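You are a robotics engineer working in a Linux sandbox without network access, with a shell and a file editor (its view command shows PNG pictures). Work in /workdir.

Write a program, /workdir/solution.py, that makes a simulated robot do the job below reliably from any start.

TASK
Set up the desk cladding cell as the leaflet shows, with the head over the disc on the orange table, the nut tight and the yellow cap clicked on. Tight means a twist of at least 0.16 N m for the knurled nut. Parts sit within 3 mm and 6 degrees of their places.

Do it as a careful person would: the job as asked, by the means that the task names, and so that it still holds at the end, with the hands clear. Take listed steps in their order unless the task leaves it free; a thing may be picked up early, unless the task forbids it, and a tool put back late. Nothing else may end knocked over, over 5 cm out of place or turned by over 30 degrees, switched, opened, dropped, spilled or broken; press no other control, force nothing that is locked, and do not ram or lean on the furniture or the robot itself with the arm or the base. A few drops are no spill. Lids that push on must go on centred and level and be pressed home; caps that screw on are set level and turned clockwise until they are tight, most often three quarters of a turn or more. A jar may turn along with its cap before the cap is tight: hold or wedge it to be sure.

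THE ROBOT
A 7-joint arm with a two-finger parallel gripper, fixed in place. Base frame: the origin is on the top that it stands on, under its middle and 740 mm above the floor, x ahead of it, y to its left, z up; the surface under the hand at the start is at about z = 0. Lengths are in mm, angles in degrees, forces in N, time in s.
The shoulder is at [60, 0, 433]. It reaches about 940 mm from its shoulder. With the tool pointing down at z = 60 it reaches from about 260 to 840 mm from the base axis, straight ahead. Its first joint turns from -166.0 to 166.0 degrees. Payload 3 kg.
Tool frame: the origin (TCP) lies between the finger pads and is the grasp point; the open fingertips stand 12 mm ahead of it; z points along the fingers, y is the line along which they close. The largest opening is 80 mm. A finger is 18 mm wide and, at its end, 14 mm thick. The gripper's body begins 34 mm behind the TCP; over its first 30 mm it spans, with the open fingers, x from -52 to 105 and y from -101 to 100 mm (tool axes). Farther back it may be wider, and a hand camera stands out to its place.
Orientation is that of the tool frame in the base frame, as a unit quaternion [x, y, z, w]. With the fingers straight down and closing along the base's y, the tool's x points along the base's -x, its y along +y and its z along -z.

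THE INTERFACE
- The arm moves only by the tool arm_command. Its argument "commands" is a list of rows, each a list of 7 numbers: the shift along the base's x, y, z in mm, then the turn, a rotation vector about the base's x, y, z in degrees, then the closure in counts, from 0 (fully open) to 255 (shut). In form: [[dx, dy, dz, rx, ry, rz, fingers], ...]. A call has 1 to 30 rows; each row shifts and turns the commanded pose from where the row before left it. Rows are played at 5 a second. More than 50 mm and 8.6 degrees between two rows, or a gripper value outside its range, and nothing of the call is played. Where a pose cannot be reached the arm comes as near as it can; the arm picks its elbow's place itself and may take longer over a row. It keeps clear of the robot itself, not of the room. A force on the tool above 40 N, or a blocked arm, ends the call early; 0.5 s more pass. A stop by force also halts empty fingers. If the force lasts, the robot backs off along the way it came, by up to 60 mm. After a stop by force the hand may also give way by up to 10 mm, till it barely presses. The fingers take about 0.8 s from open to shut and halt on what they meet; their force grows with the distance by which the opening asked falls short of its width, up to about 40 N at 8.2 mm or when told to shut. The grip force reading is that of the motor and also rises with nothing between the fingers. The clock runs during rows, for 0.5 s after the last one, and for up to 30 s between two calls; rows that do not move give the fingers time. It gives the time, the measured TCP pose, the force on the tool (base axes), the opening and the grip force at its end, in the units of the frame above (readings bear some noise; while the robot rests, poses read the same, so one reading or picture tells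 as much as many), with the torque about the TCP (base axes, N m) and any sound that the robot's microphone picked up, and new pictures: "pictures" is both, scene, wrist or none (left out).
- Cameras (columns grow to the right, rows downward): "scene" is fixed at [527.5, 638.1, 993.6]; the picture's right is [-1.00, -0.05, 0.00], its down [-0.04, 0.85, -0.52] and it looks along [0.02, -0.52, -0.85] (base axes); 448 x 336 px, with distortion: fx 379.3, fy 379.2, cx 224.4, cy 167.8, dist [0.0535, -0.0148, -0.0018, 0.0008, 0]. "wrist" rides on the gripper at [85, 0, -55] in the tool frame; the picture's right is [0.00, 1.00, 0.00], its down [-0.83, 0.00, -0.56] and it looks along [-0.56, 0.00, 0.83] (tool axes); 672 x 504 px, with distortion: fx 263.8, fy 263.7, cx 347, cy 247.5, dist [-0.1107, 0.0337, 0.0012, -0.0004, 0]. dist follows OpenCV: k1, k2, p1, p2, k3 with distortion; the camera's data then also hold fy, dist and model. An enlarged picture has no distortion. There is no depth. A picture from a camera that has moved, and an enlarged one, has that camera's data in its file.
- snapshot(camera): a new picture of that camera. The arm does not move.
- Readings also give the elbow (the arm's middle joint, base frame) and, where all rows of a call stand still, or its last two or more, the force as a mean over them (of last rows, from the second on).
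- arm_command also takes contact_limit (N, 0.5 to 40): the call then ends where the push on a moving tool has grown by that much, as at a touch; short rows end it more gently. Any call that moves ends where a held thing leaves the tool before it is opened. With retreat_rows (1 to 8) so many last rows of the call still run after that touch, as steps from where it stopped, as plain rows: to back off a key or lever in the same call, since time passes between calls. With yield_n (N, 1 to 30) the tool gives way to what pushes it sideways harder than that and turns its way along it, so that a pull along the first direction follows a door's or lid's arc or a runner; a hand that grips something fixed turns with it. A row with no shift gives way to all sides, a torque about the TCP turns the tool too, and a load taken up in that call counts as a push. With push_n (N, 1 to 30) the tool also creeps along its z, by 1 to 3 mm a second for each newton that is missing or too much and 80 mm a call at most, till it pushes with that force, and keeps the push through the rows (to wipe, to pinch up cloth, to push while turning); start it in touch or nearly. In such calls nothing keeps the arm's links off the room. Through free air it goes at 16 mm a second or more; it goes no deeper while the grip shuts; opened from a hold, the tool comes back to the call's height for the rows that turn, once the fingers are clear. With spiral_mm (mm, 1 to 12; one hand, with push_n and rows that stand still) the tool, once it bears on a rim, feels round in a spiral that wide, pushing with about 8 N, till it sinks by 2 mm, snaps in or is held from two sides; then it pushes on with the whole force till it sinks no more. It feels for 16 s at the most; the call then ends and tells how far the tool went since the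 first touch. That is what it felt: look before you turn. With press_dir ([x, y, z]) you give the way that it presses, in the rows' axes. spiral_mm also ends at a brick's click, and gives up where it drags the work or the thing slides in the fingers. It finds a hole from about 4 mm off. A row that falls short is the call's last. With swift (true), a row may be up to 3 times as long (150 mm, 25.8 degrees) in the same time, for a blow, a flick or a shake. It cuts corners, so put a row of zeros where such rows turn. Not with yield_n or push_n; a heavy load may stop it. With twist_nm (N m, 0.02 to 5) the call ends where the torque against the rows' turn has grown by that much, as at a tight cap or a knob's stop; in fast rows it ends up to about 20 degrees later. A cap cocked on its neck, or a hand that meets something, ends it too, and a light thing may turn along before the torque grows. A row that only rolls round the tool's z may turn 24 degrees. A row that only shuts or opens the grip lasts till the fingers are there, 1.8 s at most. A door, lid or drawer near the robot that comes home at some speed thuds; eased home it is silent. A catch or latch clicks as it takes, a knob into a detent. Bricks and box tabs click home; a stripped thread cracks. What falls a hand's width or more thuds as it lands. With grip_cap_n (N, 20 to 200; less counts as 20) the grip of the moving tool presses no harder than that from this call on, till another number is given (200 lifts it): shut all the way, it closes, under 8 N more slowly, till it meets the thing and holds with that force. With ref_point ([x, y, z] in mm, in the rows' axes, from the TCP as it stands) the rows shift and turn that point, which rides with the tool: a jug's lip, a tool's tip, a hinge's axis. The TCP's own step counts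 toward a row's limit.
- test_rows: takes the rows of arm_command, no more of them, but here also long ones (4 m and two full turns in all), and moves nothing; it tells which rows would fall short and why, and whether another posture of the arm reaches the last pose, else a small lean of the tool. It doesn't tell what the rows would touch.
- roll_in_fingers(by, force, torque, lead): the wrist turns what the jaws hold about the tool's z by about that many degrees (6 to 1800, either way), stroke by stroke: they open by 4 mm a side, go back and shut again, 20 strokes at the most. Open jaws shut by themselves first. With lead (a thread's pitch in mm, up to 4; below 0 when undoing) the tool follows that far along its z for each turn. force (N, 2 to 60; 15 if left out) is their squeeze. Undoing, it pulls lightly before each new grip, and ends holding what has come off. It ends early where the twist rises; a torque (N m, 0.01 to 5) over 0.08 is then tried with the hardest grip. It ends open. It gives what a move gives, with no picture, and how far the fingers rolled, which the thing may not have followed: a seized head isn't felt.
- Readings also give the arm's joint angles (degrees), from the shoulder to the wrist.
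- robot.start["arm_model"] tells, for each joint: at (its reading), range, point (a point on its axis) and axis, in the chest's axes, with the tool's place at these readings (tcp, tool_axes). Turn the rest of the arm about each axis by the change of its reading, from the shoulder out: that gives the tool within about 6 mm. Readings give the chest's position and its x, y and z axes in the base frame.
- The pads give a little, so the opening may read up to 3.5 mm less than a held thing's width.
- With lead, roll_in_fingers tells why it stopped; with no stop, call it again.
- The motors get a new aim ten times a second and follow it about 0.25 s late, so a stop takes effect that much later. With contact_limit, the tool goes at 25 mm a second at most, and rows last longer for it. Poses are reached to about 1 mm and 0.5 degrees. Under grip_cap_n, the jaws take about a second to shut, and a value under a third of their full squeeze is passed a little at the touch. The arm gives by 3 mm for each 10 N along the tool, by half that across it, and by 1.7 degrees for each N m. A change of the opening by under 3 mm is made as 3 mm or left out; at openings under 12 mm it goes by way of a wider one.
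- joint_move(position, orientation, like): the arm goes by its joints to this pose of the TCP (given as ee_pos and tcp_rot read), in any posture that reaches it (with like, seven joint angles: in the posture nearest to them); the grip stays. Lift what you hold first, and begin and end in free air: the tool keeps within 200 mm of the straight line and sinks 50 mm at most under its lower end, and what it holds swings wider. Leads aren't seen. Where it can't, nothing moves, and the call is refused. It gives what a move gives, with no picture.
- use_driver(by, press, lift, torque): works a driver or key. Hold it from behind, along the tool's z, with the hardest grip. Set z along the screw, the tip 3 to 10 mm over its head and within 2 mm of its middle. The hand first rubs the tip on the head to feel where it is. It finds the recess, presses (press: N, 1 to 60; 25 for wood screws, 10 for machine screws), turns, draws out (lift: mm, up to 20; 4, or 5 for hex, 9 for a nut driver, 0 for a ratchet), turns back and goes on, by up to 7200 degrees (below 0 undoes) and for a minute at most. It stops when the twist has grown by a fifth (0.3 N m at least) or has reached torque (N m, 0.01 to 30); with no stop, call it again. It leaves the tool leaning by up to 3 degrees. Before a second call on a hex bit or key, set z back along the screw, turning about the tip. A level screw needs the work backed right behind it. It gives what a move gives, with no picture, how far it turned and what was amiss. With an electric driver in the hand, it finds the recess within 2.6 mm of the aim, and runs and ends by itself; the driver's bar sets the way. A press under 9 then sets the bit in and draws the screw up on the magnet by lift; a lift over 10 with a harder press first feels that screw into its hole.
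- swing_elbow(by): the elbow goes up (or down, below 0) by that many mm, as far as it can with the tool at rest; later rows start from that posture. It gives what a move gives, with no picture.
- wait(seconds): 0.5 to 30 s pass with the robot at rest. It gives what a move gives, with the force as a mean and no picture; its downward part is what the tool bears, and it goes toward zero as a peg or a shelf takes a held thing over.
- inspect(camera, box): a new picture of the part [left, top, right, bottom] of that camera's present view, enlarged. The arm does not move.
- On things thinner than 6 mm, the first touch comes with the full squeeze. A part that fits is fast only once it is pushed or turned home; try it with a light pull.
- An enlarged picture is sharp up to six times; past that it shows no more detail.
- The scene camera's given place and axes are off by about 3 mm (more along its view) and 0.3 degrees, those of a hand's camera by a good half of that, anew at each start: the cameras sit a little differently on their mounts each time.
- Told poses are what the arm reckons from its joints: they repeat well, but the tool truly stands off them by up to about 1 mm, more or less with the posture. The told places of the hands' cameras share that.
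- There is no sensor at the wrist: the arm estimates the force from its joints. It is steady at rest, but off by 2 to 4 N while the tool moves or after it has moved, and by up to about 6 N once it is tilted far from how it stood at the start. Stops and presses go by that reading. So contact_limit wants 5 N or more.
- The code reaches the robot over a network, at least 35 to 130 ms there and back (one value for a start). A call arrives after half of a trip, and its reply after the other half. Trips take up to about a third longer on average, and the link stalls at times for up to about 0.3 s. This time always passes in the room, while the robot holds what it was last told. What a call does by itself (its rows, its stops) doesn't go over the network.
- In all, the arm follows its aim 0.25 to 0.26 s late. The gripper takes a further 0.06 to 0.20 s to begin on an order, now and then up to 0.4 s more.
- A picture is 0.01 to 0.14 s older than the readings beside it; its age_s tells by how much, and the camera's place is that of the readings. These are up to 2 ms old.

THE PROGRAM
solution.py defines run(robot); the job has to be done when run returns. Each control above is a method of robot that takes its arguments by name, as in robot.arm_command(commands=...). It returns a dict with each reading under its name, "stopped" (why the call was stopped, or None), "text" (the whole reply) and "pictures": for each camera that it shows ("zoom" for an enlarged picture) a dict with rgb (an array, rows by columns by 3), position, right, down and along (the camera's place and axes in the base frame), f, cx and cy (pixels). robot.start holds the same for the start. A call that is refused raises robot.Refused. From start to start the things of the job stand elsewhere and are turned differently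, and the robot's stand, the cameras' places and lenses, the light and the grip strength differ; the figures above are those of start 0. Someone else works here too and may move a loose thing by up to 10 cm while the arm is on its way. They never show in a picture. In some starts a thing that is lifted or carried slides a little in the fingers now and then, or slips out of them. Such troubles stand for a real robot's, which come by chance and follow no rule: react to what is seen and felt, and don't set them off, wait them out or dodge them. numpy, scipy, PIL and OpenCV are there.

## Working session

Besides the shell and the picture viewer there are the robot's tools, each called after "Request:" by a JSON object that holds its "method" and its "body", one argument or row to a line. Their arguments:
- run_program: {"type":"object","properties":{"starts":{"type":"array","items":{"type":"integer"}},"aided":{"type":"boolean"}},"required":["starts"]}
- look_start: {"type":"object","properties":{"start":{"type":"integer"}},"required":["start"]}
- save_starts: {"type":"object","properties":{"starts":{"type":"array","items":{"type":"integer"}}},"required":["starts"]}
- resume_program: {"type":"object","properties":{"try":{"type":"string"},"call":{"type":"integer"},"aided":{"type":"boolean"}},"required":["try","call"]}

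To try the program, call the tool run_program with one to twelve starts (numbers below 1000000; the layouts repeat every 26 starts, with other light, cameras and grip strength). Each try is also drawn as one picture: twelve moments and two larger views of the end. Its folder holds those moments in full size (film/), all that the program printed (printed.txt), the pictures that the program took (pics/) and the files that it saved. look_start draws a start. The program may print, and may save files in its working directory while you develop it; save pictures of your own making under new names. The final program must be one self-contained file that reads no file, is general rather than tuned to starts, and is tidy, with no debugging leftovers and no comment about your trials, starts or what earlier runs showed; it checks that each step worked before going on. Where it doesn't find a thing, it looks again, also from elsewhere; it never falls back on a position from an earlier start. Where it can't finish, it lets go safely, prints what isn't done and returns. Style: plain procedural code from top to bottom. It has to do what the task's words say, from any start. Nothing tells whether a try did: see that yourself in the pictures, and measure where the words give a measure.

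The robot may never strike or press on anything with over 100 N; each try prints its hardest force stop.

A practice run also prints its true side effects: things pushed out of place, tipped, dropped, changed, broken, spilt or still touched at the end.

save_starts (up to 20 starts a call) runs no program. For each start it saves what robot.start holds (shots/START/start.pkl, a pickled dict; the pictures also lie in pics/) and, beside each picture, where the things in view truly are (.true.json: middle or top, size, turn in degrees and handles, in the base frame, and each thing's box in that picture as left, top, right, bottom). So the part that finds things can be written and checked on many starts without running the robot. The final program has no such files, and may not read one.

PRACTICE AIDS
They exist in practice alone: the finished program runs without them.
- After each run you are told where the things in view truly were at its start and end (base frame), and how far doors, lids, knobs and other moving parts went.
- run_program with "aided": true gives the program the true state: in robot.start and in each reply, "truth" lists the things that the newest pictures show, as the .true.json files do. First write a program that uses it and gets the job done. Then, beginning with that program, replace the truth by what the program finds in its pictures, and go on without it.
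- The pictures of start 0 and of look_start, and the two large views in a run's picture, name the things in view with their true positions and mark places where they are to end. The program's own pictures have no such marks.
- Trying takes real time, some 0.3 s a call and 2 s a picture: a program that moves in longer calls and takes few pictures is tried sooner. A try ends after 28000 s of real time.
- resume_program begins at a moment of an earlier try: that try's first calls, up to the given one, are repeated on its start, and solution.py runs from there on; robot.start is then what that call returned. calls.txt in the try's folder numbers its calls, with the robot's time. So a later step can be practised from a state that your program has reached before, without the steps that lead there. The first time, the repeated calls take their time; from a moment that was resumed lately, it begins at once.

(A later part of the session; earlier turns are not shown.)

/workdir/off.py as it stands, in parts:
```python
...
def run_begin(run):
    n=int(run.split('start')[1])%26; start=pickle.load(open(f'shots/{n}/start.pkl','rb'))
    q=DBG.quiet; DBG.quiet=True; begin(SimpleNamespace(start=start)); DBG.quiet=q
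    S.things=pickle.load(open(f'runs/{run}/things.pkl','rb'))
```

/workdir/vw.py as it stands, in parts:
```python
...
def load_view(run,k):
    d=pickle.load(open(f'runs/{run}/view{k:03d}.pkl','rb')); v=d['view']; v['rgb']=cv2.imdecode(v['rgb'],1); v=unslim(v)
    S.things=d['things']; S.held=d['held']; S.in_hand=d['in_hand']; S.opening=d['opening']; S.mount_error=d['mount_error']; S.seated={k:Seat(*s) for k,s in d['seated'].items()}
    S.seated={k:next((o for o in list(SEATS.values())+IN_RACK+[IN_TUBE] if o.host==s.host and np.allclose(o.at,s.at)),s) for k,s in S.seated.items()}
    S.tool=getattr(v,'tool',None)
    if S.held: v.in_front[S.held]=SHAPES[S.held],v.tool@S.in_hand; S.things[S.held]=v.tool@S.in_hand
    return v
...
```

```bash
cd /workdir && cat src/70_handling.py
```

```text
# ---------------------------------------------------------------- measuring close up

def mismatch(name, T, other):
    """How far apart a part's middle is in two poses, and by how much it is turned."""
    centre = middle(SHAPES[name])
    return np.linalg.norm(apply(T, centre) - apply(other, centre)), np.linalg.norm(rotation_between(alike(name, T, other), other))


def sits_on(name, seat):
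    """Whether a part is in a seat. It can't be too deep, so that much of the measure is left out."""
    place = seat_pose(seat)
    shift, tilt = mismatch(name, lifted(S.things[name], np.clip((place - S.things[name])[2, 3], 0, 3)), place)
    log("seated", name, shift, tilt, dbg_true(name, S.things[name]))  #DBG
    return shift < 2.5 and tilt < 2.5 if name in SHEETS else shift < 3 and tilt < 5


def update(name, T):
    """Notes a thing's pose. What is fixed to it or sits on it goes along."""
    change, group = T @ np.linalg.inv(S.things[name]), list(FIXED) if name in FIXED else [name]
    for other, seat in S.seated.items():
        group += [other] * (seat.host in group)
    for other in group:
        S.things[other] = change @ S.things[other]


def levelled(T, centre):
    """The pose set upright by a turn about a point."""
    return pose(centre, swing(T[:3, 2], Z)) @ pose(-centre) @ T


def forget(name):
    S.things.pop(name, None)
    S.seated.pop(name, None)


def measure_host(seat, views):
    """Refines the pose of the thing that a seat is on."""
    guess, lean = S.things[seat.host], 1
    if seat.host in FIXED:
        guess, lean = lifted(guess, -guess[2, 3]), 0.3
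    result = fit(seat.host, guess, views, [4, 4, 0.7, lean, lean, 2], 4)
    log("host", seat.host, "share", result.share, "moved", (result.T @ seat.at)[:3, 3] - seat_pose(seat)[:3, 3], rotation_between(S.things[seat.host], result.T))  #DBG
    if result.share > 0.3:
        update(seat.host, levelled(result.T, apply(result.T @ seat.at, Z * seat.depth)))


def measure_held(views):
    """Refines how the held part sits in the fingers, where it may have slid and turned."""
    name, before, tool = S.held, S.in_hand, views[0].tool

    def refined(guess):
        return fit(name, guess, views, [2, 0.3, 1.5, 0.3, 2, 0.3], 3, tool[:3, :3], 0.05)

    results = [refined(tool @ before)]
    if name in SHEETS or min(results[0].share, results[0].newest) < 0.55:
        leans = np.arange(-20, 21) * min(60 / radius(SHAPES[name]), 1.5)
        spans = np.arange(-7.5, 8, 1.5), 0, np.arange(-7.5, 23, 1.5), 0, leans, 0
        results += map(refined, scan(name, tool @ before, views, tool @ pose(PAD * Z), spans))
    result = max(results, key=lambda other: other.share + 0.08 * (other is results[0]))
    S.in_hand = np.linalg.inv(tool) @ result.T
    log("held", name, "share", result.share, len(results), "moved", apply(S.in_hand, middle(SHAPES[name])) - apply(before, middle(SHAPES[name])), rotation_between(before, S.in_hand), "first", results[0].share, results[0].newest, dbg_true(name, result.T))  #DBG
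    views[0].in_front[name] = SHAPES[name], result.T
    if max(mismatch(name, S.in_hand, before)) > 4:
        raise Trouble(f"the {name} has slid in the fingers")


def right_way_round(name, view):
    """Upends the noted pose of a part if the end that the view shows is not the one that it was taken for."""
    mark, T = f"mark of {name}", S.things[name]
    for marked, plain in ((T, upended(name, T)), (upended(name, T), T)) if name in MARKS else ():
        centre = apply(marked, middle(SHAPES[mark]))
        facing = angle(centre - apply(marked, middle(SHAPES[name])), view.T[:3, 3] - centre) < 65
        if facing and len(edges_in_view(view, mark, marked)[0]) > 35:
            share = fit(mark, marked, [view], [0.3] * 6, 1.5).share
            log("mark", name, share, marked is T)  #DBG
            S.things[name] = marked if share > 0.25 else plain


def measure_part(name, views):
    """Adds a close view of a part and refines its pose; a part that is not there is forgotten."""
    before = S.things[name]
    views.append(close_up(outline(name, before), 12))
    doubt = [0.15, 3, 0.1, 1.5, 0.03, 1] if name in SHEETS else [5, 5, 1.5, 1.5, 1.5, 3]
    result = fit(name, before, views, doubt, 5, before[:3, :3] if name in SHEETS else np.eye(3))
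    if result.newest < 0.45 and name not in SHEETS:
        results = [fit(name, lifted(before, rise), views[-1:], [10, 10, 5, 3, 3, 8], 12) for rise in (0, 6, -6)]
        result = max(result, *results, key=lambda other: other.newest)
    log("part", name, "share", result.share, result.newest, "moved", apply(result.T, middle(SHAPES[name])) - apply(before, middle(SHAPES[name])), rotation_between(before, result.T))  #DBG
    if result.newest < (0.2 if name in SHEETS else 0.35):
        forget(name)
        raise Trouble(f"the {name} is not where it was")
    S.things[name] = result.T
    right_way_round(name, views[-1])


# ---------------------------------------------------------------- taking and putting

def come_over(tool, joints):
    travel(tool, inverse(tool[None], joints[None])[0][0], height_map())


def feel_down(tool, force):
    """Goes slowly to a pose till something pushes back."""
    return play(steps_between(S.aim, tool, 1.5), contact_limit=force)


def take(move):
    name, planned = move.name, S.things[move.name]

    def tool(height):
        return lifted(S.things[name] @ move.source.stance @ move.hold, height)

    askew = 25 * abs(tool(0)[2, 1])
    set_jaws(move.width + JAW_ROOM + askew)
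    come_over(tool(70), move.source.joints)
    views = []
    for height in 30, 0:
        measure_part(name, views)
        if max(mismatch(name, S.things[name], planned)) > 5:
            raise Trouble(f"the {name} lies a little differently")
        play(steps_between(S.aim, tool(height), 25), contact_limit=9)
        if max(off_by(tool(height))) > 2.5:
            raise Trouble(f"something is in the way of the fingers at the {name}")
    set_jaws(0)
    log("grip", name, move.width, S.opening, S.force)  #DBG
    if not -4.5 < S.opening - move.width < 2 + askew or S.opening < 1.5:
        set_jaws(move.width + JAW_ROOM + askew)
        forget(name)
        raise Trouble(f"the fingers did not get hold of the {name}")
    miss = np.linalg.inv(S.tool) @ tool(0)
    S.in_hand = nudge(np.append(miss[:3, 3], rotation_between(pose(), miss)) * [1, 0, 1, 0, 1, 0]) @ np.linalg.inv(move.hold)
    S.held, S.held_width, S.grasp = name, min(S.opening, move.width), move.grasp
    S.seated.pop(name, None)
    line(lifted(S.aim, move.source.seat.depth + 20), stride=12)


def let_go():
    S.things[S.held], S.held = S.tool @ S.in_hand, None
    set_jaws(S.held_width + JAW_ROOM + 1)
    play(steps_between(S.aim, lifted(S.aim, 60), 15))
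    S.aim = S.tool


def line_up(end):
    """Measures the held part and its seat from two heights, and steers the part down to just over the seat's mouth."""
    def stand(height):
        return lifted(seat_pose(end.seat) @ end.stance, end.seat.depth + height)

    come_over(stand(50) @ np.linalg.inv(S.in_hand), end.joints)
    views, trim = [], np.zeros(3)
    for height in 12, 8:
        both = np.concatenate([outline(S.held, S.tool @ S.in_hand), outline(S.held, stand(0))])
        views.append(close_up(both, 22))
        from_afar = close_up(both, 12, "scene")
        if end.seat.host:
            measure_host(end.seat, views)
            register([from_afar], end.seat.host, 1.5)
        measure_held([views[-1], from_afar])
        line(stand(height) @ np.linalg.inv(S.in_hand), stride=12, contact_limit=9)
    for before, height in (8, 5), (5, 2.5):
        trim += (stand(before) - S.tool @ S.in_hand)[:3, 3] * [0.8, 0.8, 0]
        line(pose(trim) @ stand(height) @ np.linalg.inv(S.in_hand))
    log("   steer", (stand(2.5) - S.tool @ S.in_hand)[:3, 3], trim)  #DBG
    return trim + (stand(2.5) - S.tool @ S.in_hand)[:3, 3] * [0.8, 0.8, 0]


def corner_first(end, trim):
    """Dips one lower corner of a sheet into its slot, slides it to the slot's end, and lets the other corner in."""
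    ground, points, ways = height_map(), np.concatenate([skin(HAND, 7), skin(fingers(S.opening), 3)]), []
    for tilt, side in product((5, 3.5, 2), (1, -1)):
        stages = (-4, 2.5 + 1.5 * tilt, tilt), (-4, 0, tilt), (3.5, 0, tilt), (3.5, max(-6, end.drop - end.seat.depth), 0)
        stands = np.array([pose([side * along, 0, end.seat.depth + rise], turn(Y, side * lean)) for along, rise, lean in stages])
        tools = pose(trim) @ seat_pose(end.seat) @ stands @ end.stance @ np.linalg.inv(S.in_hand)
        if inverse(tools, np.tile(S.joints, (len(tools), 1)))[1].all():
            ways.append((min(headroom(ground.tight, tools, points).min(), 3) + tilt / 3
                         + np.clip(headroom(ground.wide, tools, points).min(), 0, 8) / 20, tools))
    log("   corner", [round(float(way[0]), 1) for way in ways])  #DBG
    if ways:
        tools = max(ways, key=lambda way: way[0])[1]
        line(tools[0], stride=8)
        for first, last in zip(tools, tools[1:]):
            feel_down(last @ np.linalg.inv(first) @ S.aim, 8)


def lower(end):
    """Lowers the held part into its seat, and feels for the hole if it catches on the rim."""
    trim, sheet = line_up(end), S.held in SHEETS
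    goal = lifted(seat_pose(end.seat) @ end.stance, end.drop + LAST_BIT.get(S.held, 0) * (end.seat is SEATS[S.held]))
    if end.drop:
        goal = lifted(goal, np.clip(4 - headroom(height_map().tight, goal[None] @ np.linalg.inv(S.in_hand), skin(HAND, 7))[0], 0, 2.5))

    def caught():
        log("short", (S.tool @ S.in_hand - goal)[:3, 3], S.force)  #DBG
        allowed = 0.56 * (end.seat.depth - end.drop) if sheet else max(min(0.55 * end.seat.depth, 4.5), end.drop)
        return end.seat.host and (S.tool @ S.in_hand - goal)[2, 3] > allowed

    if sheet:
        corner_first(end, trim)
    bottom = pose(trim - Z * (2 if end.drop == 0 else 0)) @ goal @ np.linalg.inv(S.in_hand)
    feel_down(bottom, 7)
    if caught():
        feel_down(bottom, 10)
    if caught() and not sheet:
        play([np.zeros(6)] * 5, push_n=10, spiral_mm=3, press_dir=[0, 0, -1])
    check_arrival(S.tool, {"stopped": None})
    if caught():
        raise Trouble(f"the {S.held} does not go in")


def ease_off():
    """Takes back the part of the last move that only pressed."""
    give = (S.tool - S.aim)[:3, 3]
    play(steps_between(S.aim, pose([*give[:2] * (S.held in SHEETS), max(give[2], 0)]) @ S.aim, 5))


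def roll(degrees, torque):
    reply = note(S.robot.roll_in_fingers(by=degrees, force=30, torque=torque, lead=1.25))
    S.aim, S.closure = S.tool, closure_for(S.opening)
    return reply["stopped"]


def tighten_nut():
    """Turns the nut down till the twist is past what makes it tight, and then a little harder if the grip allows."""
    for _ in range(6):
        stop = roll(1800, 0.21)
        if stop:
            break
    tight = "torque asked for" in str(stop)
    if tight:
        roll(90, 0.3)
    return tight


def click_cap():
    """Presses harder step by step, as the arm gives about 3 mm for 10 N, till the cap is heard to snap on."""
    for _ in range(8):
        if "snap" in S.heard or (S.tool - S.aim)[2, 3] > 9 or play([[0, 0, -1, 0, 0, 0]] * 2)["stopped"]:
            break
    return "snap" in S.heard


def look_at_seat(name, seat):
    """Looks from a little way off whether a part is in a seat or on its rim, and tells how well the best pose fits."""
    place, sheet = seat_pose(seat), name in SHEETS
    look_down(place[:3, 3], max(place[2, 3] + 250, 380), height_map(), place[:3, 1] if sheet else None)
    views = [close_up(outline(name, place), 25, camera) for camera in ("wrist", "scene")]
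    if sheet:
        measure_host(seat, views[:1])
    register(views[1:], seat.host, 1.5)
    place, heights = seat_pose(seat), np.arange(0, seat.depth + 3, 2)
    if sheet:
        spans = np.arange(-14, 15, 2), 0, heights, np.arange(-6, 6.1, 1), np.arange(-6, 6.1, 1), 0
    else:
        spans = np.arange(-6, 7, 1.5), np.arange(-6, 7, 1.5), heights, 0, 0, 0
    results = [fit(name, guess, views, [3, 3, 2, 1.5, 1.5, 1.5], 3) for guess in [place] + scan(name, place, views, place, spans)]
    best = max(results, key=lambda result: result.share + 0.02 * (result is results[0]))
    log("at seat", name, seat.host, [round(float(r.share), 2) for r in results], apply(np.linalg.inv(seat_pose(seat)) @ best.T, middle(SHAPES[name])) - middle(SHAPES[name]), rotation_between(pose(), np.linalg.inv(seat_pose(seat)) @ best.T))  #DBG
    if best.share > 0.45 and (sheet or colour_fits(name, best.T, views[:1])):
        S.things[name] = best.T
        right_way_round(name, views[0])
    else:
        forget(name)


def put(end):
    name, seat, fasten = S.held, end.seat, {"nut": tighten_nut, "cap": click_cap}.get(S.held)
    S.heard = ""
    lower(end)
    if fasten and seat.host:
        if not fasten():
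            raise Trouble(f"the {name} does not get fast")
        S.seated[name] = seat
    ease_off()
    if name in TOWARD_POST and seat.host:
        play([[*S.things["cell"][:3, :2] @ TOWARD_POST[name], 0, 0, 0]])
    let_go()
    S.things[name] = alike(name, seat_pose(seat), S.things[name])
    if name in SHEETS:
        look_at_seat(name, seat)
    elif name not in S.seated:
        measure_part(name, [])
    if seat.host:
        if name not in S.things or not sits_on(name, seat):
            if name in LOOSE:
                forget(name)
            raise Trouble(f"the {name} does not sit right")
        S.seated[name] = seat


def push(name):
    stroke = plan_push(name)
    if not stroke:
        forget(name)
        raise Trouble(f"there is no way to take the {name}")
    start, end, joints, opening = stroke
    set_jaws(opening)
    come_over(lifted(start, 70), joints)
    before = S.things[name]
    measure_part(name, [])
    shift = pose((S.things[name] - before)[:3, 3] * [1, 1, 0])
    line(shift @ start, contact_limit=9)
    forget(name)
    line(shift @ end, contact_limit=12)
    line(pose(8 * unit((start - end)[:3, 3])) @ S.aim, lifted(S.aim, 70))
```

```bash
cd /workdir && cat src/80_job.py src/05_debug.py; cat lg.py vw.py
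```

```text
# ---------------------------------------------------------------- looking round

DESK_MIDDLE, DESK_SPREAD = (-20, 190, 0), 432


def look_for_cell():
    ground = height_map(floor=270)
    spots = [orange_spot(view) for view in S.cameras.values()] + [np.array([550, y, 0]) for y in (0, 300, -300)]
    for spot in spots:
        if spot is not None:
            look_down(spot, 480, ground)
            found = find_cell(make_view(S.robot.snapshot(camera="wrist")["pictures"]["wrist"], "wrist"))
            if found:
                return levelled(found.T, found.T[:3, 3])
    raise Trouble("the cell is nowhere to be seen")


def calibrate_camera():
    """Looks at the cell from four sides; that tells how the camera sits on the hand, and where the cell is."""
    ground, cell = height_map(), S.things["cell"]
    tools = np.array([pose([*cell[:2, 3], 300], turn(Z, yaw) @ DOWN) for yaw in range(0, 360, 15)])
    joints, effort = postures(tools, ground)
    first = np.argmin(effort + 3 * np.abs(joints[:, 6] + np.pi))
    travel(tools[first], joints[first], ground)
    views = []
    for quarter in range(4):
        if quarter:
            by_joints(S.aim @ pose(rotation=turn(Z, 90)), S.joints + np.eye(7)[6] * np.pi / 2)
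        views.append(close_up(outline("cell", cell)))
    result = fit("cell", cell, views, [20, 20, 0.3, 0.3, 0.3, 5], 12, mount_doubt=2.5)
    log("calibration", result.share, result.mount_error, (S.mount @ nudge(result.mount_error))[:3, 3])  #DBG
    S.mount_error = result.mount_error
    update("cell", levelled(lifted(result.T, -result.T[2, 3]), result.T[:3, 3] * [1, 1, 0]))


def tour_of_desk():
    """Takes the hand's camera over each part of the desk in turn."""
    ground = height_map(floor=100)
    for x, y in (80, -20), (80, 200), (80, 420), (-170, 420), (-170, 200), (-170, -20):
        look_down(apply(S.things["cell"], [x, y, 0]), 480, ground)
        yield overview()


def repeat_tour():
    """New views from the same poses as on the first tour."""
    set_jaws(80)
    for view in S.tour:
        travel(view.tool, view.joints, height_map(floor=100))
        yield overview()


def look_closer(name, spot):
    """Looks at a spot from above and from two sides, and notes the part if it is there."""
    outward, views = unit((spot - S.shoulder) * [1, 1, 0]), []
    with suppress(Trouble):
        for face in None, outward, np.cross(Z, outward):
            look_down(spot, max(380, spot[2] + 250), height_map(floor=100), face)
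            views.append(close_up(spot[None], 80))
    found = [*search(name, views, spot, 70), *search_askew(name, views, spot)] if len(views) > 1 else []
    found = [result for result in found if result.share > 0.46 and not clashes(name, result.T)]
    log("closer", name, spot, "views", DBG.views, len(views), [(round(float(r.share), 2), round(r.surplus)) for r in found])  #DBG
    if found:
        S.things[name] = max(found, key=lambda result: result.surplus).T
        right_way_round(name, views[0])
        log("found", name, apply(S.things[name], middle(SHAPES[name])), dbg_true(name, S.things[name]))  #DBG


def find_parts(views, spot, spread, earlier=()):
    """Checks the loose parts against the views, and searches round a spot for those that are not in their places."""
    for name in LOOSE:
        if name in S.things and name not in S.seated:
            result = fit(name, S.things[name], views, [3, 3, 0.5, 0.5, 0.5, 3], 4, slack=0.7)
            log("   check", name, result.share, result.surplus)  #DBG
            if result.share < 0.35 and result.surplus < -10:
                forget(name)
    doubtful = {}
    for name in "arm", "body", "nozzle", "cap", "nut", "lens", "disc", "block", "collar":
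        guesses = [] if name in S.things else search(name, views, spot, spread)
        log("guess", name, apply(guesses[0].T, middle(SHAPES[name])), guesses[0].share, guesses[0].surplus, dbg_true(name, guesses[0].T)) if guesses else 0  #DBG
        if guesses and is_plain(guesses[0]) and len(views) > 1:
            S.things[name] = guesses[0].T
        elif name not in S.things:
            doubtful[name] = [apply(guess.T, middle(SHAPES[name])) for guess in guesses[:3]]
    for name, spots in doubtful.items():
        spots = (novelties(views, earlier, spot, spread)[:3] if earlier else []) + spots
        for k, place in enumerate(spots):
            if name not in S.things and all(np.linalg.norm(place - tried) > 30 for tried in spots[:k]):
                look_closer(name, place)


def survey():
    cell = look_for_cell()
    S.things.update({name: cell for name in FIXED}, leaflet=cell @ pose([170, 320, 0], turn(Y, 27)))
    for name, seat in zip(["guard"] + PANELS, IN_RACK):
        S.things[name], S.seated[name] = seat_pose(seat), seat
    calibrate_camera()
    S.tour, from_afar = zip(*[(view, close_up(outline("cell", S.things["cell"]), 25, "scene")) for view in tour_of_desk()])
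    from_afar = sorted(from_afar, key=lambda view: len(edges_in_view(view, "plate", S.things["plate"])[0]))[-2:]
    for doubt in 7, 3:
        register(from_afar, "plate", doubt)
    S.cameras["scene"].T = from_afar[0].T
    del S.things["leaflet"]
    S.things["leaflet"] = find_leaflet(S.tour)
    find_parts(S.tour, apply(S.things["cell"], DESK_MIDDLE), DESK_SPREAD)
    dump("things", S.things)  #DBG


def look_near_hand(name):
    """Looks for a part in and on those of its seats that are near the hand."""
    spot = S.tool[:3, 3]
    for seat in [SEATS[name]] + (IN_RACK if name in SHEETS else [IN_TUBE] * (name == "nozzle")):
        near = seat.host in S.things and np.linalg.norm((seat_pose(seat)[:3, 3] - spot)[:2]) < 90
        if near and name not in S.things and not any(other is seat for other in S.seated.values()):
            look_at_seat(name, seat)
            if name in S.things and sits_on(name, seat) and name not in LAST_BIT:
                S.seated[name] = seat
            elif name in LOOSE:
                forget(name)
                look_closer(name, apply(seat_pose(seat), middle(SHAPES[name])))


def look_again(name):
    """Finds a part anew: at its seat, on the desk, wherever something has changed since the first tour, and farther out."""
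    look_near_hand(name)
    if name in LOOSE and name not in S.things:
        find_parts(list(repeat_tour()), apply(S.things["cell"], DESK_MIDDLE), DESK_SPREAD, S.tour)
    for spot in apply(S.things["cell"], list(product((-220, 0, 220), range(-440, 700, 220), [0]))):
        if name in LOOSE and name not in S.things and abs(np.linalg.norm((spot - S.shoulder)[:2]) - 530) < 330:
            with suppress(Trouble):
                look_down(spot, 450, height_map(floor=100))
                find_parts([overview()], spot, 220)
    if name not in S.things:
        raise Trouble(f"the {name} is nowhere to be seen")


# ---------------------------------------------------------------- the job

def back_off():
    """After a mishap: takes the hand up, and notes whether it is empty, or else how the part sits in it now."""
    play(steps_between(S.tool, lifted(S.tool, np.clip(330 - S.tool[2, 3], 0, 80)), 15))
    if S.held and (S.closure < 255 or S.opening < max(1.5, S.held_width - 12)):
        forget(S.held)
        S.held = None
    if S.held:
        S.held_width = min(S.held_width, S.opening)
        with suppress(Trouble):
            measure_held([close_up(outline(S.held, S.tool @ S.in_hand), 30, camera) for camera in ("wrist", "scene")])


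def set_aside(name):
    bring(name, stopovers(name, height_map([name]))[0], False)


def make_way(name, seat):
    """Takes away a neighbour that keeps the hand from a part, or else pushes the part into the open."""
    for other in LOOSE:
        near = other in S.things and np.linalg.norm((S.things[other] - S.things[name])[:3, 3]) < 170
        if near and other != name and other not in S.seated and plan(name, seat, without=[other]):
            return set_aside(other)
    push(name)


def bring(name, seat, may_clear=True):
    """Brings a part to a seat, by way of stopovers if need be, and tries again after mishaps."""
    doubts = np.zeros(len(grasps(name)[0]))
    for _ in range(12):
        if name not in S.things:
            look_again(name)
        if S.seated.get(name) is seat:
            return
        move = plan(name, seat, doubts)
        if S.held and not move:
            break
        try:
            if not move:
                make_way(name, seat) if may_clear else push(name)
                continue
            if not S.held:
                take(move)
            put(move.target)
            if move.target.seat is seat:
                return
        except Trouble as trouble:
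            log("TROUBLE", trouble)  #DBG
            back_off()
            if move and name in S.things:
                doubts[move.grasp] += 2.5
    raise Trouble(f"the {name} could not be put in its place")


def withdraw():
    """Sets down what is still held, and takes the hand up, clear of everything."""
    if S.held:
        with suppress(Trouble):
            set_aside(S.held)
    with suppress(Trouble):
        if S.held:
            feel_down(lifted(S.aim, -S.aim[2, 3]), 7)
            let_go()
    with suppress(Trouble):
        look_down(S.things.get("cell", S.tool)[:3, 3], 480, height_map())


def run(robot):
    begin(robot)
    try:
        survey()
        for name in LOOSE + PANELS[:2]:
            if name == "arm":
                for other in filter(hemmed_in_later, LOOSE[4:]):
                    with suppress(Trouble):
                        set_aside(other)
            bring(name, SEATS[name])
        bring("guard", IN_RACK[1])
        for name in "panel 3", "guard":
            bring(name, SEATS[name])
    except Trouble as trouble:
        print("Gave up:", trouble)
    withdraw()
    dbg_final()  #DBG
    left = [name for name in SEATS if S.seated.get(name) is not SEATS[name]]
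    print("Not done: " + ", ".join(left) if left else "The cell is set up.")
# ---- debugging aids, left out of the final build
import os, pickle, time, sys
np.set_printoptions(precision=2, suppress=True, linewidth=220)
DBG = SimpleNamespace(file=None, t0=time.time(), truth={}, sim=0, n=0, quiet=False, colour=False, save=True)
def log(*a):
    if DBG.quiet: return
    if DBG.file is None: DBG.file = open("log.txt", "w")
    print(f"[{DBG.sim:.0f}s {time.time()-DBG.t0:.0f}r]", *[round(float(x), 2) if isinstance(x, (float, np.floating)) else x for x in a], file=DBG.file, flush=True)
def dbg_reply(r):
    DBG.sim = r["time"]; DBG.n += 1
    odd = [l for l in r["text"].split("\n") if l.split(":")[0] not in ("time", "ee_pos", "tcp_rot", "force", "moment", "opening", "grip_force", "joint angles", "elbow", "chest position", "chest axes", "joints allow a turn about the tool's z of", "mean force", "stops so far")]
    log("   .", r["ee_pos"], "F", r["force"], "op", r["opening"], r["grip_force"], "q", np.round(r["joint angles"]).astype(int), *odd)
    seen = {}; DBG.latest = r.get("truth", [])
    for t in r.get("truth", []):
        k = t["name"]; seen[k] = seen.get(k, 0) + 1; k += str(seen[k])
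        old = DBG.truth.get(k)
        if old and "panel" not in k and (np.linalg.norm(np.subtract(old["centre"], t["centre"])) > 1.5 or abs(old["tilt"] - t["tilt"]) > 1):
            log("      truth", t["name"], t["centre"], "yaw", t["yaw"], "tilt", t["tilt"])
        DBG.truth[k] = t
def dump(name, what):
    pickle.dump(what, open(name + ".pkl", "wb"))


def dbg_view(view):
    if DBG.quiet or not DBG.save: return
    DBG.views = getattr(DBG, "views", 0) + 1
    d = {k: v for k, v in vars(view).items() if k != "soft"}
    d["rgb"] = cv2.imencode(".png", d["rgb"])[1]
    dump(f"view{DBG.views:03d}", dict(view=d, things=dict(S.things), held=S.held, in_hand=getattr(S, "in_hand", None), opening=S.opening, mount_error=S.mount_error, seated={k: tuple(v) for k, v in S.seated.items()}))
    log("      view", DBG.views)


TRUE_NAMES = dict(disc="workpiece", block="die", collar="collar", arm="head arm", nut="nut", nozzle="nozzle", body="body", lens="lens", cap="dust", guard="guard")
def dbg_true(name, T):
    c = apply(T, middle(SHAPES[name]))
    ts = [t for t in getattr(DBG, "latest", []) if TRUE_NAMES.get(name, "panel") in t["name"]]
    if not ts: return "unseen"
    t = min(ts, key=lambda t: np.linalg.norm(t["centre"] - c))
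    return f"TRUE-EST {np.round(t['centre'] - c, 1)} tilt {t['tilt']}/{angle(T[:3, 2], Z):.1f}"
def dbg_final():
    seen = []
    for cam in "scene", "wrist":
        S.robot.snapshot(camera=cam); note(S.robot.wait(seconds=0.5)); seen += DBG.latest
    DBG.latest, ideal, out = seen, dict(S.things), []
    for name, seat in SEATS.items():
        ideal[name] = ideal[seat.host] @ seat.at
        out.append(name + " " + dbg_true(name, ideal[name]).replace("TRUE-EST ", "").split("/")[0])
    log("FINAL", "; ".join(out))
import sys,re,glob,signal
signal.signal(signal.SIGPIPE,signal.SIG_DFL)
# usage: lg.py RUN[/] [pattern] [-v] [t0:t1]
args=[a for a in sys.argv[1:] if a!='-v' and not re.fullmatch(r'\d+:\d+',a)]
span=[tuple(map(int,a.split(':'))) for a in sys.argv[1:] if re.fullmatch(r'\d+:\d+',a)] or [(0,1e9)]
run=args[0]; pat=args[1] if len(args)>1 else '.'
for f in sorted(glob.glob(f'/workdir/runs/{run}/log.txt') or glob.glob(f'/workdir/runs/{run}*/log.txt')):
    print('==',f.split('/')[-2])
    for l in open(f):
        l=re.sub(r'\s+',' ',l.strip()); l=re.sub(r'^\[(\d+)s \d+r\]',r'\1',l).replace('[ ','[').replace(' ]',']')
        m=re.match(r'\d+',l)
        if not m or not span[0][0]<=int(m[0])<=span[0][1] or 'view offset' in l: continue
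        l=l.replace('the force on the tool changed by as much as was asked','TOUCH').split('; the commanded')[0].replace(', ',' ')
        if re.match(r'\d+ \. ',l):
            m=re.search(r' q \[.*?\] ?(.*)',l)
            if '-v' not in sys.argv:
                if not m[1] or 'TOUCH' in m[1] and 'heard' not in m[1]: continue
                l=l.split(' F ')[0]+' '+m[1]
        elif re.match(r'\d+ (cand|truth|travel|view|steer|cell)',l) and '-v' not in sys.argv and pat=='.': continue
        if re.search(pat,l): print(l[:200])
from off import *
# usage: vw.py run out scale n1 n2 ... : draws the model over saved views
def load_view(run,k):
    d=pickle.load(open(f'runs/{run}/view{k:03d}.pkl','rb')); v=d['view']; v['rgb']=cv2.imdecode(v['rgb'],1); v=unslim(v)
    S.things=d['things']; S.held=d['held']; S.in_hand=d['in_hand']; S.opening=d['opening']; S.mount_error=d['mount_error']; S.seated={k:Seat(*s) for k,s in d['seated'].items()}
    S.seated={k:next((o for o in list(SEATS.values())+IN_RACK+[IN_TUBE] if o.host==s.host and np.allclose(o.at,s.at)),s) for k,s in S.seated.items()}
    S.tool=getattr(v,'tool',None)
    if S.held: v.in_front[S.held]=SHAPES[S.held],v.tool@S.in_hand; S.things[S.held]=v.tool@S.in_hand
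    return v
if __name__=='__main__':
    run=sys.argv[1]; run_begin(run); ims=[]
    for k in sys.argv[2:]:
        v=load_view(run,int(k)); ims.append(cv2.resize(draw(v,S.things if "+" not in k else {}),(672,504)))
    ims+=[ims[0]*0]*(len(ims)%2)
    cv2.imwrite('tmp/m.png',np.vstack([np.hstack(ims[i:i+2]) for i in range(0,len(ims),2)])); print(ims[0].shape)
```

```bash
cd /workdir && python3 lg.py 029_start30 'nut|view|TROUBLE|short|roll' | sed -n 1,90p; python3 lg.py '029_start*' 'short|plan nut' | grep -A1 'plan nut to cell' | head -40
```

```text
== 029_start30
0 view 1
0 view 2
2 view 3
8 view 4
12 view 5
14 view 6
17 view 7
19 view 8
19 view 9
21 view 10
21 view 11
28 view 12
28 view 13
29 view 14
29 view 15
32 view 16
32 view 17
34 view 18
34 view 19
34 cand nut [470.85 549.49 7.45] tilt 0 0.67 132
34 cand nut [466.87 362.42 7.46] tilt 0 0.36 -40
34 cand nut [498.5 364.09 7.5] tilt 0 0.28 -69
34 guess nut [470.85 549.49 7.45] 0.67 132.13 TRUE-EST [0.2 0.5 0.5] tilt 0/0.2
67 view 20
70 view 21
73 view 22
73 closer nozzle [358.73 629.37 10.34] views 22 3 [(0.62 141) (0.62 141) (0.62 142)]
92 view 23
94 view 24
107 view 25
107 view 26
110 view 27
110 view 28
115 short [0.26 -0.04 0.1] [-1.1 -1. 2.7]
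115 short [0.26 -0.04 0.1] [-1.1 -1. 2.7]
115 short [0.26 -0.04 0.1] [-1.1 -1. 2.7]
118 view 29
125 view 30
128 view 31
140 view 32
140 view 33
143 view 34
143 view 35
148 short [0.64 0.45 5.69] [-0.7 1.2 -3.2]
149 short [0.69 0.95 5.6] [0.1 0.5 -4.]
153 short [-0.66 -0.21 -0.61] [-0.9 1. -3.4]
156 view 36
164 view 37
166 view 38
175 view 39
175 view 40
177 view 41
177 view 42
189 short [-0.2 -0.06 -0.53] [-4.3 2. 0.6]
189 short [-0.2 -0.06 -0.53] [-4.3 2. 0.6]
189 short [-0.2 -0.06 -0.53] [-4.3 2. 0.6]
192 view 43
199 view 44
202 view 45
210 view 46
210 view 47
212 view 48
212 view 49
222 short [0.35 -0.14 -0.41] [-0.7 1.9 -2.]
222 short [0.35 -0.14 -0.41] [-0.7 1.9 -2.]
222 short [0.35 -0.14 -0.41] [-0.7 1.9 -2.]
225 view 50
225 plan nut to cell final cost 0.0 0.0 0.0 grip [0. 0. 11.5] leans [0 0] askew [0 0] drop 0.0
230 view 51
230 part nut share 0.75 0.77 moved [0.88 0.27 -0.09] [0.22 -0.17 0.]
233 view 52
233 part nut share 0.76 0.77 moved [-0.01 0.08 -0.01] [0.05 0.09 -0.]
236 grip nut 27.7 26.9 [0. 0.8 1.4]
237 truth knurled nut [471.0 549.0 47.0] yaw -154.0 tilt 0
238 truth knurled nut [471.0 549.0 92.0] yaw -154.0 tilt 0
241 truth knurled nut [480.0 503.0 8.0] yaw -110.0 tilt 180
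241 TROUBLE the nut slipped in the fingers
247 view 53
249 view 54
256 view 55
258 view 56
260 view 57
262 view 58
262 cand nut [479.39 503.33 7.44] tilt 0 0.54 53
262 guess nut [479.39 503.33 7.44] 0.54 52.72 TRUE-EST [0.6 -0.3 0.6] tilt 180/0.2
262 plan nut to cell final cost 0.0 0.0 0.0 grip [0. 0. 11.5] leans [0 0] askew [0 0] drop 0.0
270 view 59
270 part nut share 0.54 0.55 moved [2.33 -0.2 -5.87] [-1.5 -2.34 -0.02]
270 TROUBLE the nut lies a little differently
225 plan nut to cell final cost 0.0 0.0 0.0 grip [0. 0. 11.5] leans [0 0] askew [0 0] drop 0.0
262 plan nut to cell final cost 0.0 0.0 0.0 grip [0. 0. 11.5] leans [0 0] askew [0 0] drop 0.0
311 plan nut to cell final cost 0.5 0.0 0.0 grip [0. 0. 15.] leans [0 0] askew [0 0] drop 0.0
341 plan nut to cell final cost 3.11 0.0 2.61 grip [-3.43 0. 13.76] leans [7 5] askew [1 0] drop 0.0
351 short [0.54 0.92 3.62] [-0.6 -0.2 2.5]
--
286 plan nut to cell final cost 0.0 0.0 0.0 grip [0. 0. 11.5] leans [0 0] askew [0 0] drop 0.0
311 short [-0.22 0.39 1.27] [-1.5 -0.5 2.6]
--
203 plan nut to cell final cost 0.0 0.0 0.0 grip [0. 0. 11.5] leans [0 0] askew [0 0] drop 0.0
233 plan nut to cell final cost 0.0 0.0 0.0 grip [0. 0. 11.5] leans [0 0] askew [0 0] drop 0.0
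262 short [0.16 0.31 0.98] [1.2 -1.1 1.5]
--
227 plan nut to cell final cost 0.01 0.01 0.0 grip [0. 0. 11.5] leans [1 0] askew [-1 0] drop 0.0
254 short [-0.27 0.29 0.63] [0.4 -2.3 0.6]
--
404 plan nut to cell final cost 0.0 0.0 0.0 grip [0. 0. 11.5] leans [0 0] askew [0 0] drop 0.0
433 short [-0.18 -0.07 1.3] [0.2 -0.4 0.4]
--
233 plan nut to cell final cost 0.0 0.0 0.0 grip [0. 0. 11.5] leans [0 0] askew [0 0] drop 0.0
259 short [0.02 0.34 0.49] [-0.3 1.4 1.9]
--
199 plan nut to cell final cost 0.0 0.0 0.0 grip [0. 0. 11.5] leans [0 0] askew [0 0] drop 0.0
225 short [-0.16 0.08 1.08] [-0.2 0.7 3.]
--
208 plan nut to cell final cost 0.0 0.0 0.0 grip [0. 0. 11.5] leans [0 0] askew [0 0] drop 0.0
232 short [-0.18 -0.05 0.67] [-0.5 -0.2 1.6]
```

```bash
cd /workdir && cat > t48.py <<'E'
from vw import *
run=sys.argv[1]; run_begin(run); ims=[]
for k in sys.argv[2:]:
    v=load_view(run,int(k)); ims.append(cv2.resize(v.rgb[...,::-1].copy(),(448,336)))
ims+=[ims[0]*0]*(-len(ims)%3)
cv2.imwrite('tmp/m.png',np.vstack([np.hstack(ims[i:i+3]) for i in range(0,len(ims),3)]))
E
python3 lg.py 029_start30 'nut|view|TROUBLE|short|roll' 262:420; python3 t48.py 029_start30 51 52 59 66 67 68 69 70 71; cat off.py
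```

```text
== 029_start30
262 view 58
262 cand nut [479.39 503.33 7.44] tilt 0 0.54 53
262 guess nut [479.39 503.33 7.44] 0.54 52.72 TRUE-EST [0.6 -0.3 0.6] tilt 180/0.2
262 plan nut to cell final cost 0.0 0.0 0.0 grip [0. 0. 11.5] leans [0 0] askew [0 0] drop 0.0
270 view 59
270 part nut share 0.54 0.55 moved [2.33 -0.2 -5.87] [-1.5 -2.34 -0.02]
270 TROUBLE the nut lies a little differently
272 push nut [484.79 538.26 15.52] [475.56 432.67 15.52] tight [265. 100. 90. 0. 0. -0.1 0. 3.5] [0. 0.]
282 view 60
282 part nut share 0.57 0.58 moved [-0.33 -0.35 -0.16] [0.1 -0.04 0.01]
290 truth knurled nut [471.0 405.0 8.0] yaw -110.0 tilt 180
297 view 61
298 view 62
305 view 63
306 view 64
309 view 65
311 view 66
311 cand nut [470.97 405.13 7.43] tilt 0 0.53 48
311 guess nut [470.97 405.13 7.43] 0.53 48.16 TRUE-EST [0. -0.1 0.6] tilt 180/0.2
311 plan nut to cell final cost 0.5 0.0 0.0 grip [0. 0. 15.] leans [0 0] askew [0 0] drop 0.0
320 view 67
320 part nut share 0.45 0.47 moved [-0.04 0.87 -0.63] [-0.61 -1.52 -0.01]
322 view 68
322 part nut share 0.57 0.57 moved [1.32 -0.84 -3.54] [-0.23 -0.38 -0.]
326 grip nut 27.7 26.7 [-0.8 0.8 0.6]
327 truth knurled nut [471.0 406.0 48.0] yaw -110.0 tilt 180
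328 truth knurled nut [471.0 405.0 93.0] yaw -110.0 tilt 180
329 truth knurled nut [472.0 405.0 137.0] yaw -110.0 tilt 180
335 truth knurled nut [368.0 388.0 220.0] yaw 130.0 tilt 178
335 view 69
335 view 70
335 held nut share 0.45 4 moved [-0.36 0. -0.15] [-0.02 -1.32 -0.] first 0.45 0.47 TRUE-EST [1.2 0.3 3.7] tilt 178/1.3
338 truth knurled nut [369.0 389.0 182.0] yaw 130.0 tilt 176
338 view 71
338 view 72
338 held nut share 0.56 4 moved [-2.32 0.03 -0.14] [0.01 6.69 -0.] first 0.47 0.48 TRUE-EST [3. 2. 4.2] tilt 176/6.7
338 TROUBLE the nut has slid in the fingers
341 truth knurled nut [369.0 389.0 262.0] yaw 130.0 tilt 176
341 view 73
341 view 74
341 held nut share 0.58 1 moved [0.16 -0.04 -0.31] [-0. -0.03 0.] first 0.58 0.59 TRUE-EST [3.1 1.8 4.] tilt 176/6.6
341 plan nut to cell final cost 3.11 0.0 2.61 grip [-3.43 0. 13.76] leans [7 5] askew [1 0] drop 0.0
343 truth knurled nut [371.0 391.0 219.0] yaw 145.0 tilt 177
343 view 75
343 view 76
343 held nut share 0.58 1 moved [0.29 0.03 -0.3] [-0.01 -0.01 0.] first 0.58 0.59 TRUE-EST [2.7 2.6 3.3] tilt 177/0.2
346 truth knurled nut [371.0 391.0 181.0] yaw 145.0 tilt 177
346 view 77
346 view 78
346 held nut share 0.57 1 moved [-0.11 -0.02 0.27] [-0.01 -0.45 0.] first 0.57 0.59 TRUE-EST [3. 2.3 3.1] tilt 177/0.6
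347 truth knurled nut [370.0 391.0 177.0] yaw 145.0 tilt 177
348 truth knurled nut [371.0 390.0 175.0] yaw 145.0 tilt 177
349 truth knurled nut [371.0 391.0 172.0] yaw 145.0 tilt 177
351 truth knurled nut [371.0 392.0 166.0] yaw 148.0 tilt 171
351 short [0.54 0.92 3.62] [-0.6 -0.2 2.5]
351 short [0.54 0.92 3.62] [-0.6 -0.2 2.5]
351 short [0.54 0.92 3.62] [-0.6 -0.2 2.5]
372 . [368.5 391.7 168.9] heard: thud thud thud thud fingers rolled: 310.0 strokes: 2 stopped: the grip shut on nothing
372 truth knurled nut [-210.0 2045.0 -726.0] yaw 102.0 tilt 90
372 TROUBLE the nut does not get fast
376 view 79
376 view 80
376 at seat nut cell [0.18 0.15 0.16 0.16] [-0.36 -0.11 -0.53] [-0.47 0.31 0.]
377 view 81
380 view 82
382 view 83
382 closer nut [368.51 388.56 152.23] views 83 3 []
387 view 84
389 view 85
396 view 86
397 view 87
399 view 88
401 view 89
406 view 90
408 view 91
410 view 92
410 closer nut [434.3 388.52 20.] views 92 3 []
413 view 93
415 view 94
417 view 95
417 cand nut [289.82 388.19 138.43] tilt 0 7 0.4 -17 -13.57
417 cand nut [322.6 436.32 58.76] tilt 90 95 0.42 -15 -0.1
417 cand nut [321.06 432.38 106.3] tilt 90 95 0.39 -29 47.43
417 cand nut [291.34 387.92 163.01] tilt 45 41 0.43 -5 5.76
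417 cand nut [289.98 388.5 140.8] tilt 60 53 0.34 -34 -17.03
417 cand nut [288.61 389.13 155.46] tilt 75 63 0.37 -29 -2.54
417 cand nut [321.55 420.12 114.55] tilt 45 32 0.29 -67 -42.19
417 cand nut [322.7 427.09 69.82] tilt 45 38 0.2 -102 -81.75
417 closer nut [324.3 400.52 20.] views 95 3 []
import glob, json, pickle, time, sys
import sol
from sol import *
NAMES={'workpiece disc':'disc','small die block':'block','height collar':'collar','head arm':'arm','knurled nut':'nut','powder nozzle':'nozzle','head body':'body','lens barrel':'lens','yellow dust cap':'cap','gold spatter guard':'guard','leaflet':'leaflet'}
DBG.file=sys.stdout; DBG.save=False
def unslim(d):
    v=SimpleNamespace(**d); v.soft=cv2.GaussianBlur(v.rgb.astype(np.float32)+20,(0,0),0.8); v.level=np.percentile(v.soft.mean(2),75); v.mask=None; v.slack=getattr(v,"slack",0); return v
def truth(n):
    out={}
    for cam in 'scene','wrist':
        j=json.load(open(f'shots/{n}/pics/000_{cam}.true.json'))
        for t in (j['things'] if isinstance(j,dict) else j):
            if t['name'] in NAMES: out[NAMES[t['name']]]=t
    return out
def load(n):
    d=pickle.load(open(sorted(glob.glob(f'runs/00[678]_start{n}/data.pkl'))[-1],'rb'))
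    start=pickle.load(open(f'shots/{n}/start.pkl','rb'))
    q=DBG.quiet; DBG.quiet=True; begin(SimpleNamespace(start=start)); DBG.quiet=q
    return SimpleNamespace(C=d['C'],first=unslim(d['first']),calib=[unslim(v) for v in d['calib']],survey=[unslim(v) for v in d['survey']],truth=truth(n))
def draw(view,items,scale=1):
    im=cv2.resize(view.rgb[...,::-1].copy(),None,fx=scale,fy=scale,interpolation=cv2.INTER_CUBIC)
    for name,T in items.items():
        if name=='stand': continue
        P,_=edges_in_view(view,name,T)
        for u,v in np.round((project(view,apply(T,P))+.5)*scale-.5).astype(int): im[v,u]=(0,255,0); im[min(v+1,im.shape[0]-1),u]=(255,0,255)
    return im
STARTS=[0,1,2,3,4,5,7,8,9,10,12,15,17]
def prep(n):
    d=load(n); S.things['cell']=d.C
    r=fit('cell',d.C,d.calib,[20,20,.3,.3,.3,5],12,mount_doubt=2.5); C=r.T; S.mount_error=r.mount_error
    C=pose([*C[:2,3],0],turn(Z,np.degrees(np.arctan2(C[1,0],C[0,0]))))
    for k in 'cell','plate','rack','holder': S.things[k]=C
    for k,T in zip(['guard']+PANELS,RACK_SLOTS): S.things[k]=C@T
    for v in d.survey+[d.first]: v.T=v.told@nudge(S.mount_error)
    d.C=C; return d
def true_pose(name,t):
    R=turn(Z,t['yaw'])@turn(X,t['tilt'])
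    return pose(np.array(t['centre'])-R@middle(SHAPES[name]),R)

def run_view(run,k,opening=80):
    f=glob.glob(f'runs/{run}/pics/{k:03d}_*.json')[0]; j=json.load(open(f)); j['rgb']=cv2.imread(f[:-4]+'png')[...,::-1]
    S.opening=opening; return make_view(j,'scene' not in f)
def run_begin(run):
    n=int(run.split('start')[1])%26; start=pickle.load(open(f'shots/{n}/start.pkl','rb'))
    q=DBG.quiet; DBG.quiet=True; begin(SimpleNamespace(start=start)); DBG.quiet=q
    S.things=pickle.load(open(f'runs/{run}/things.pkl','rb'))
```

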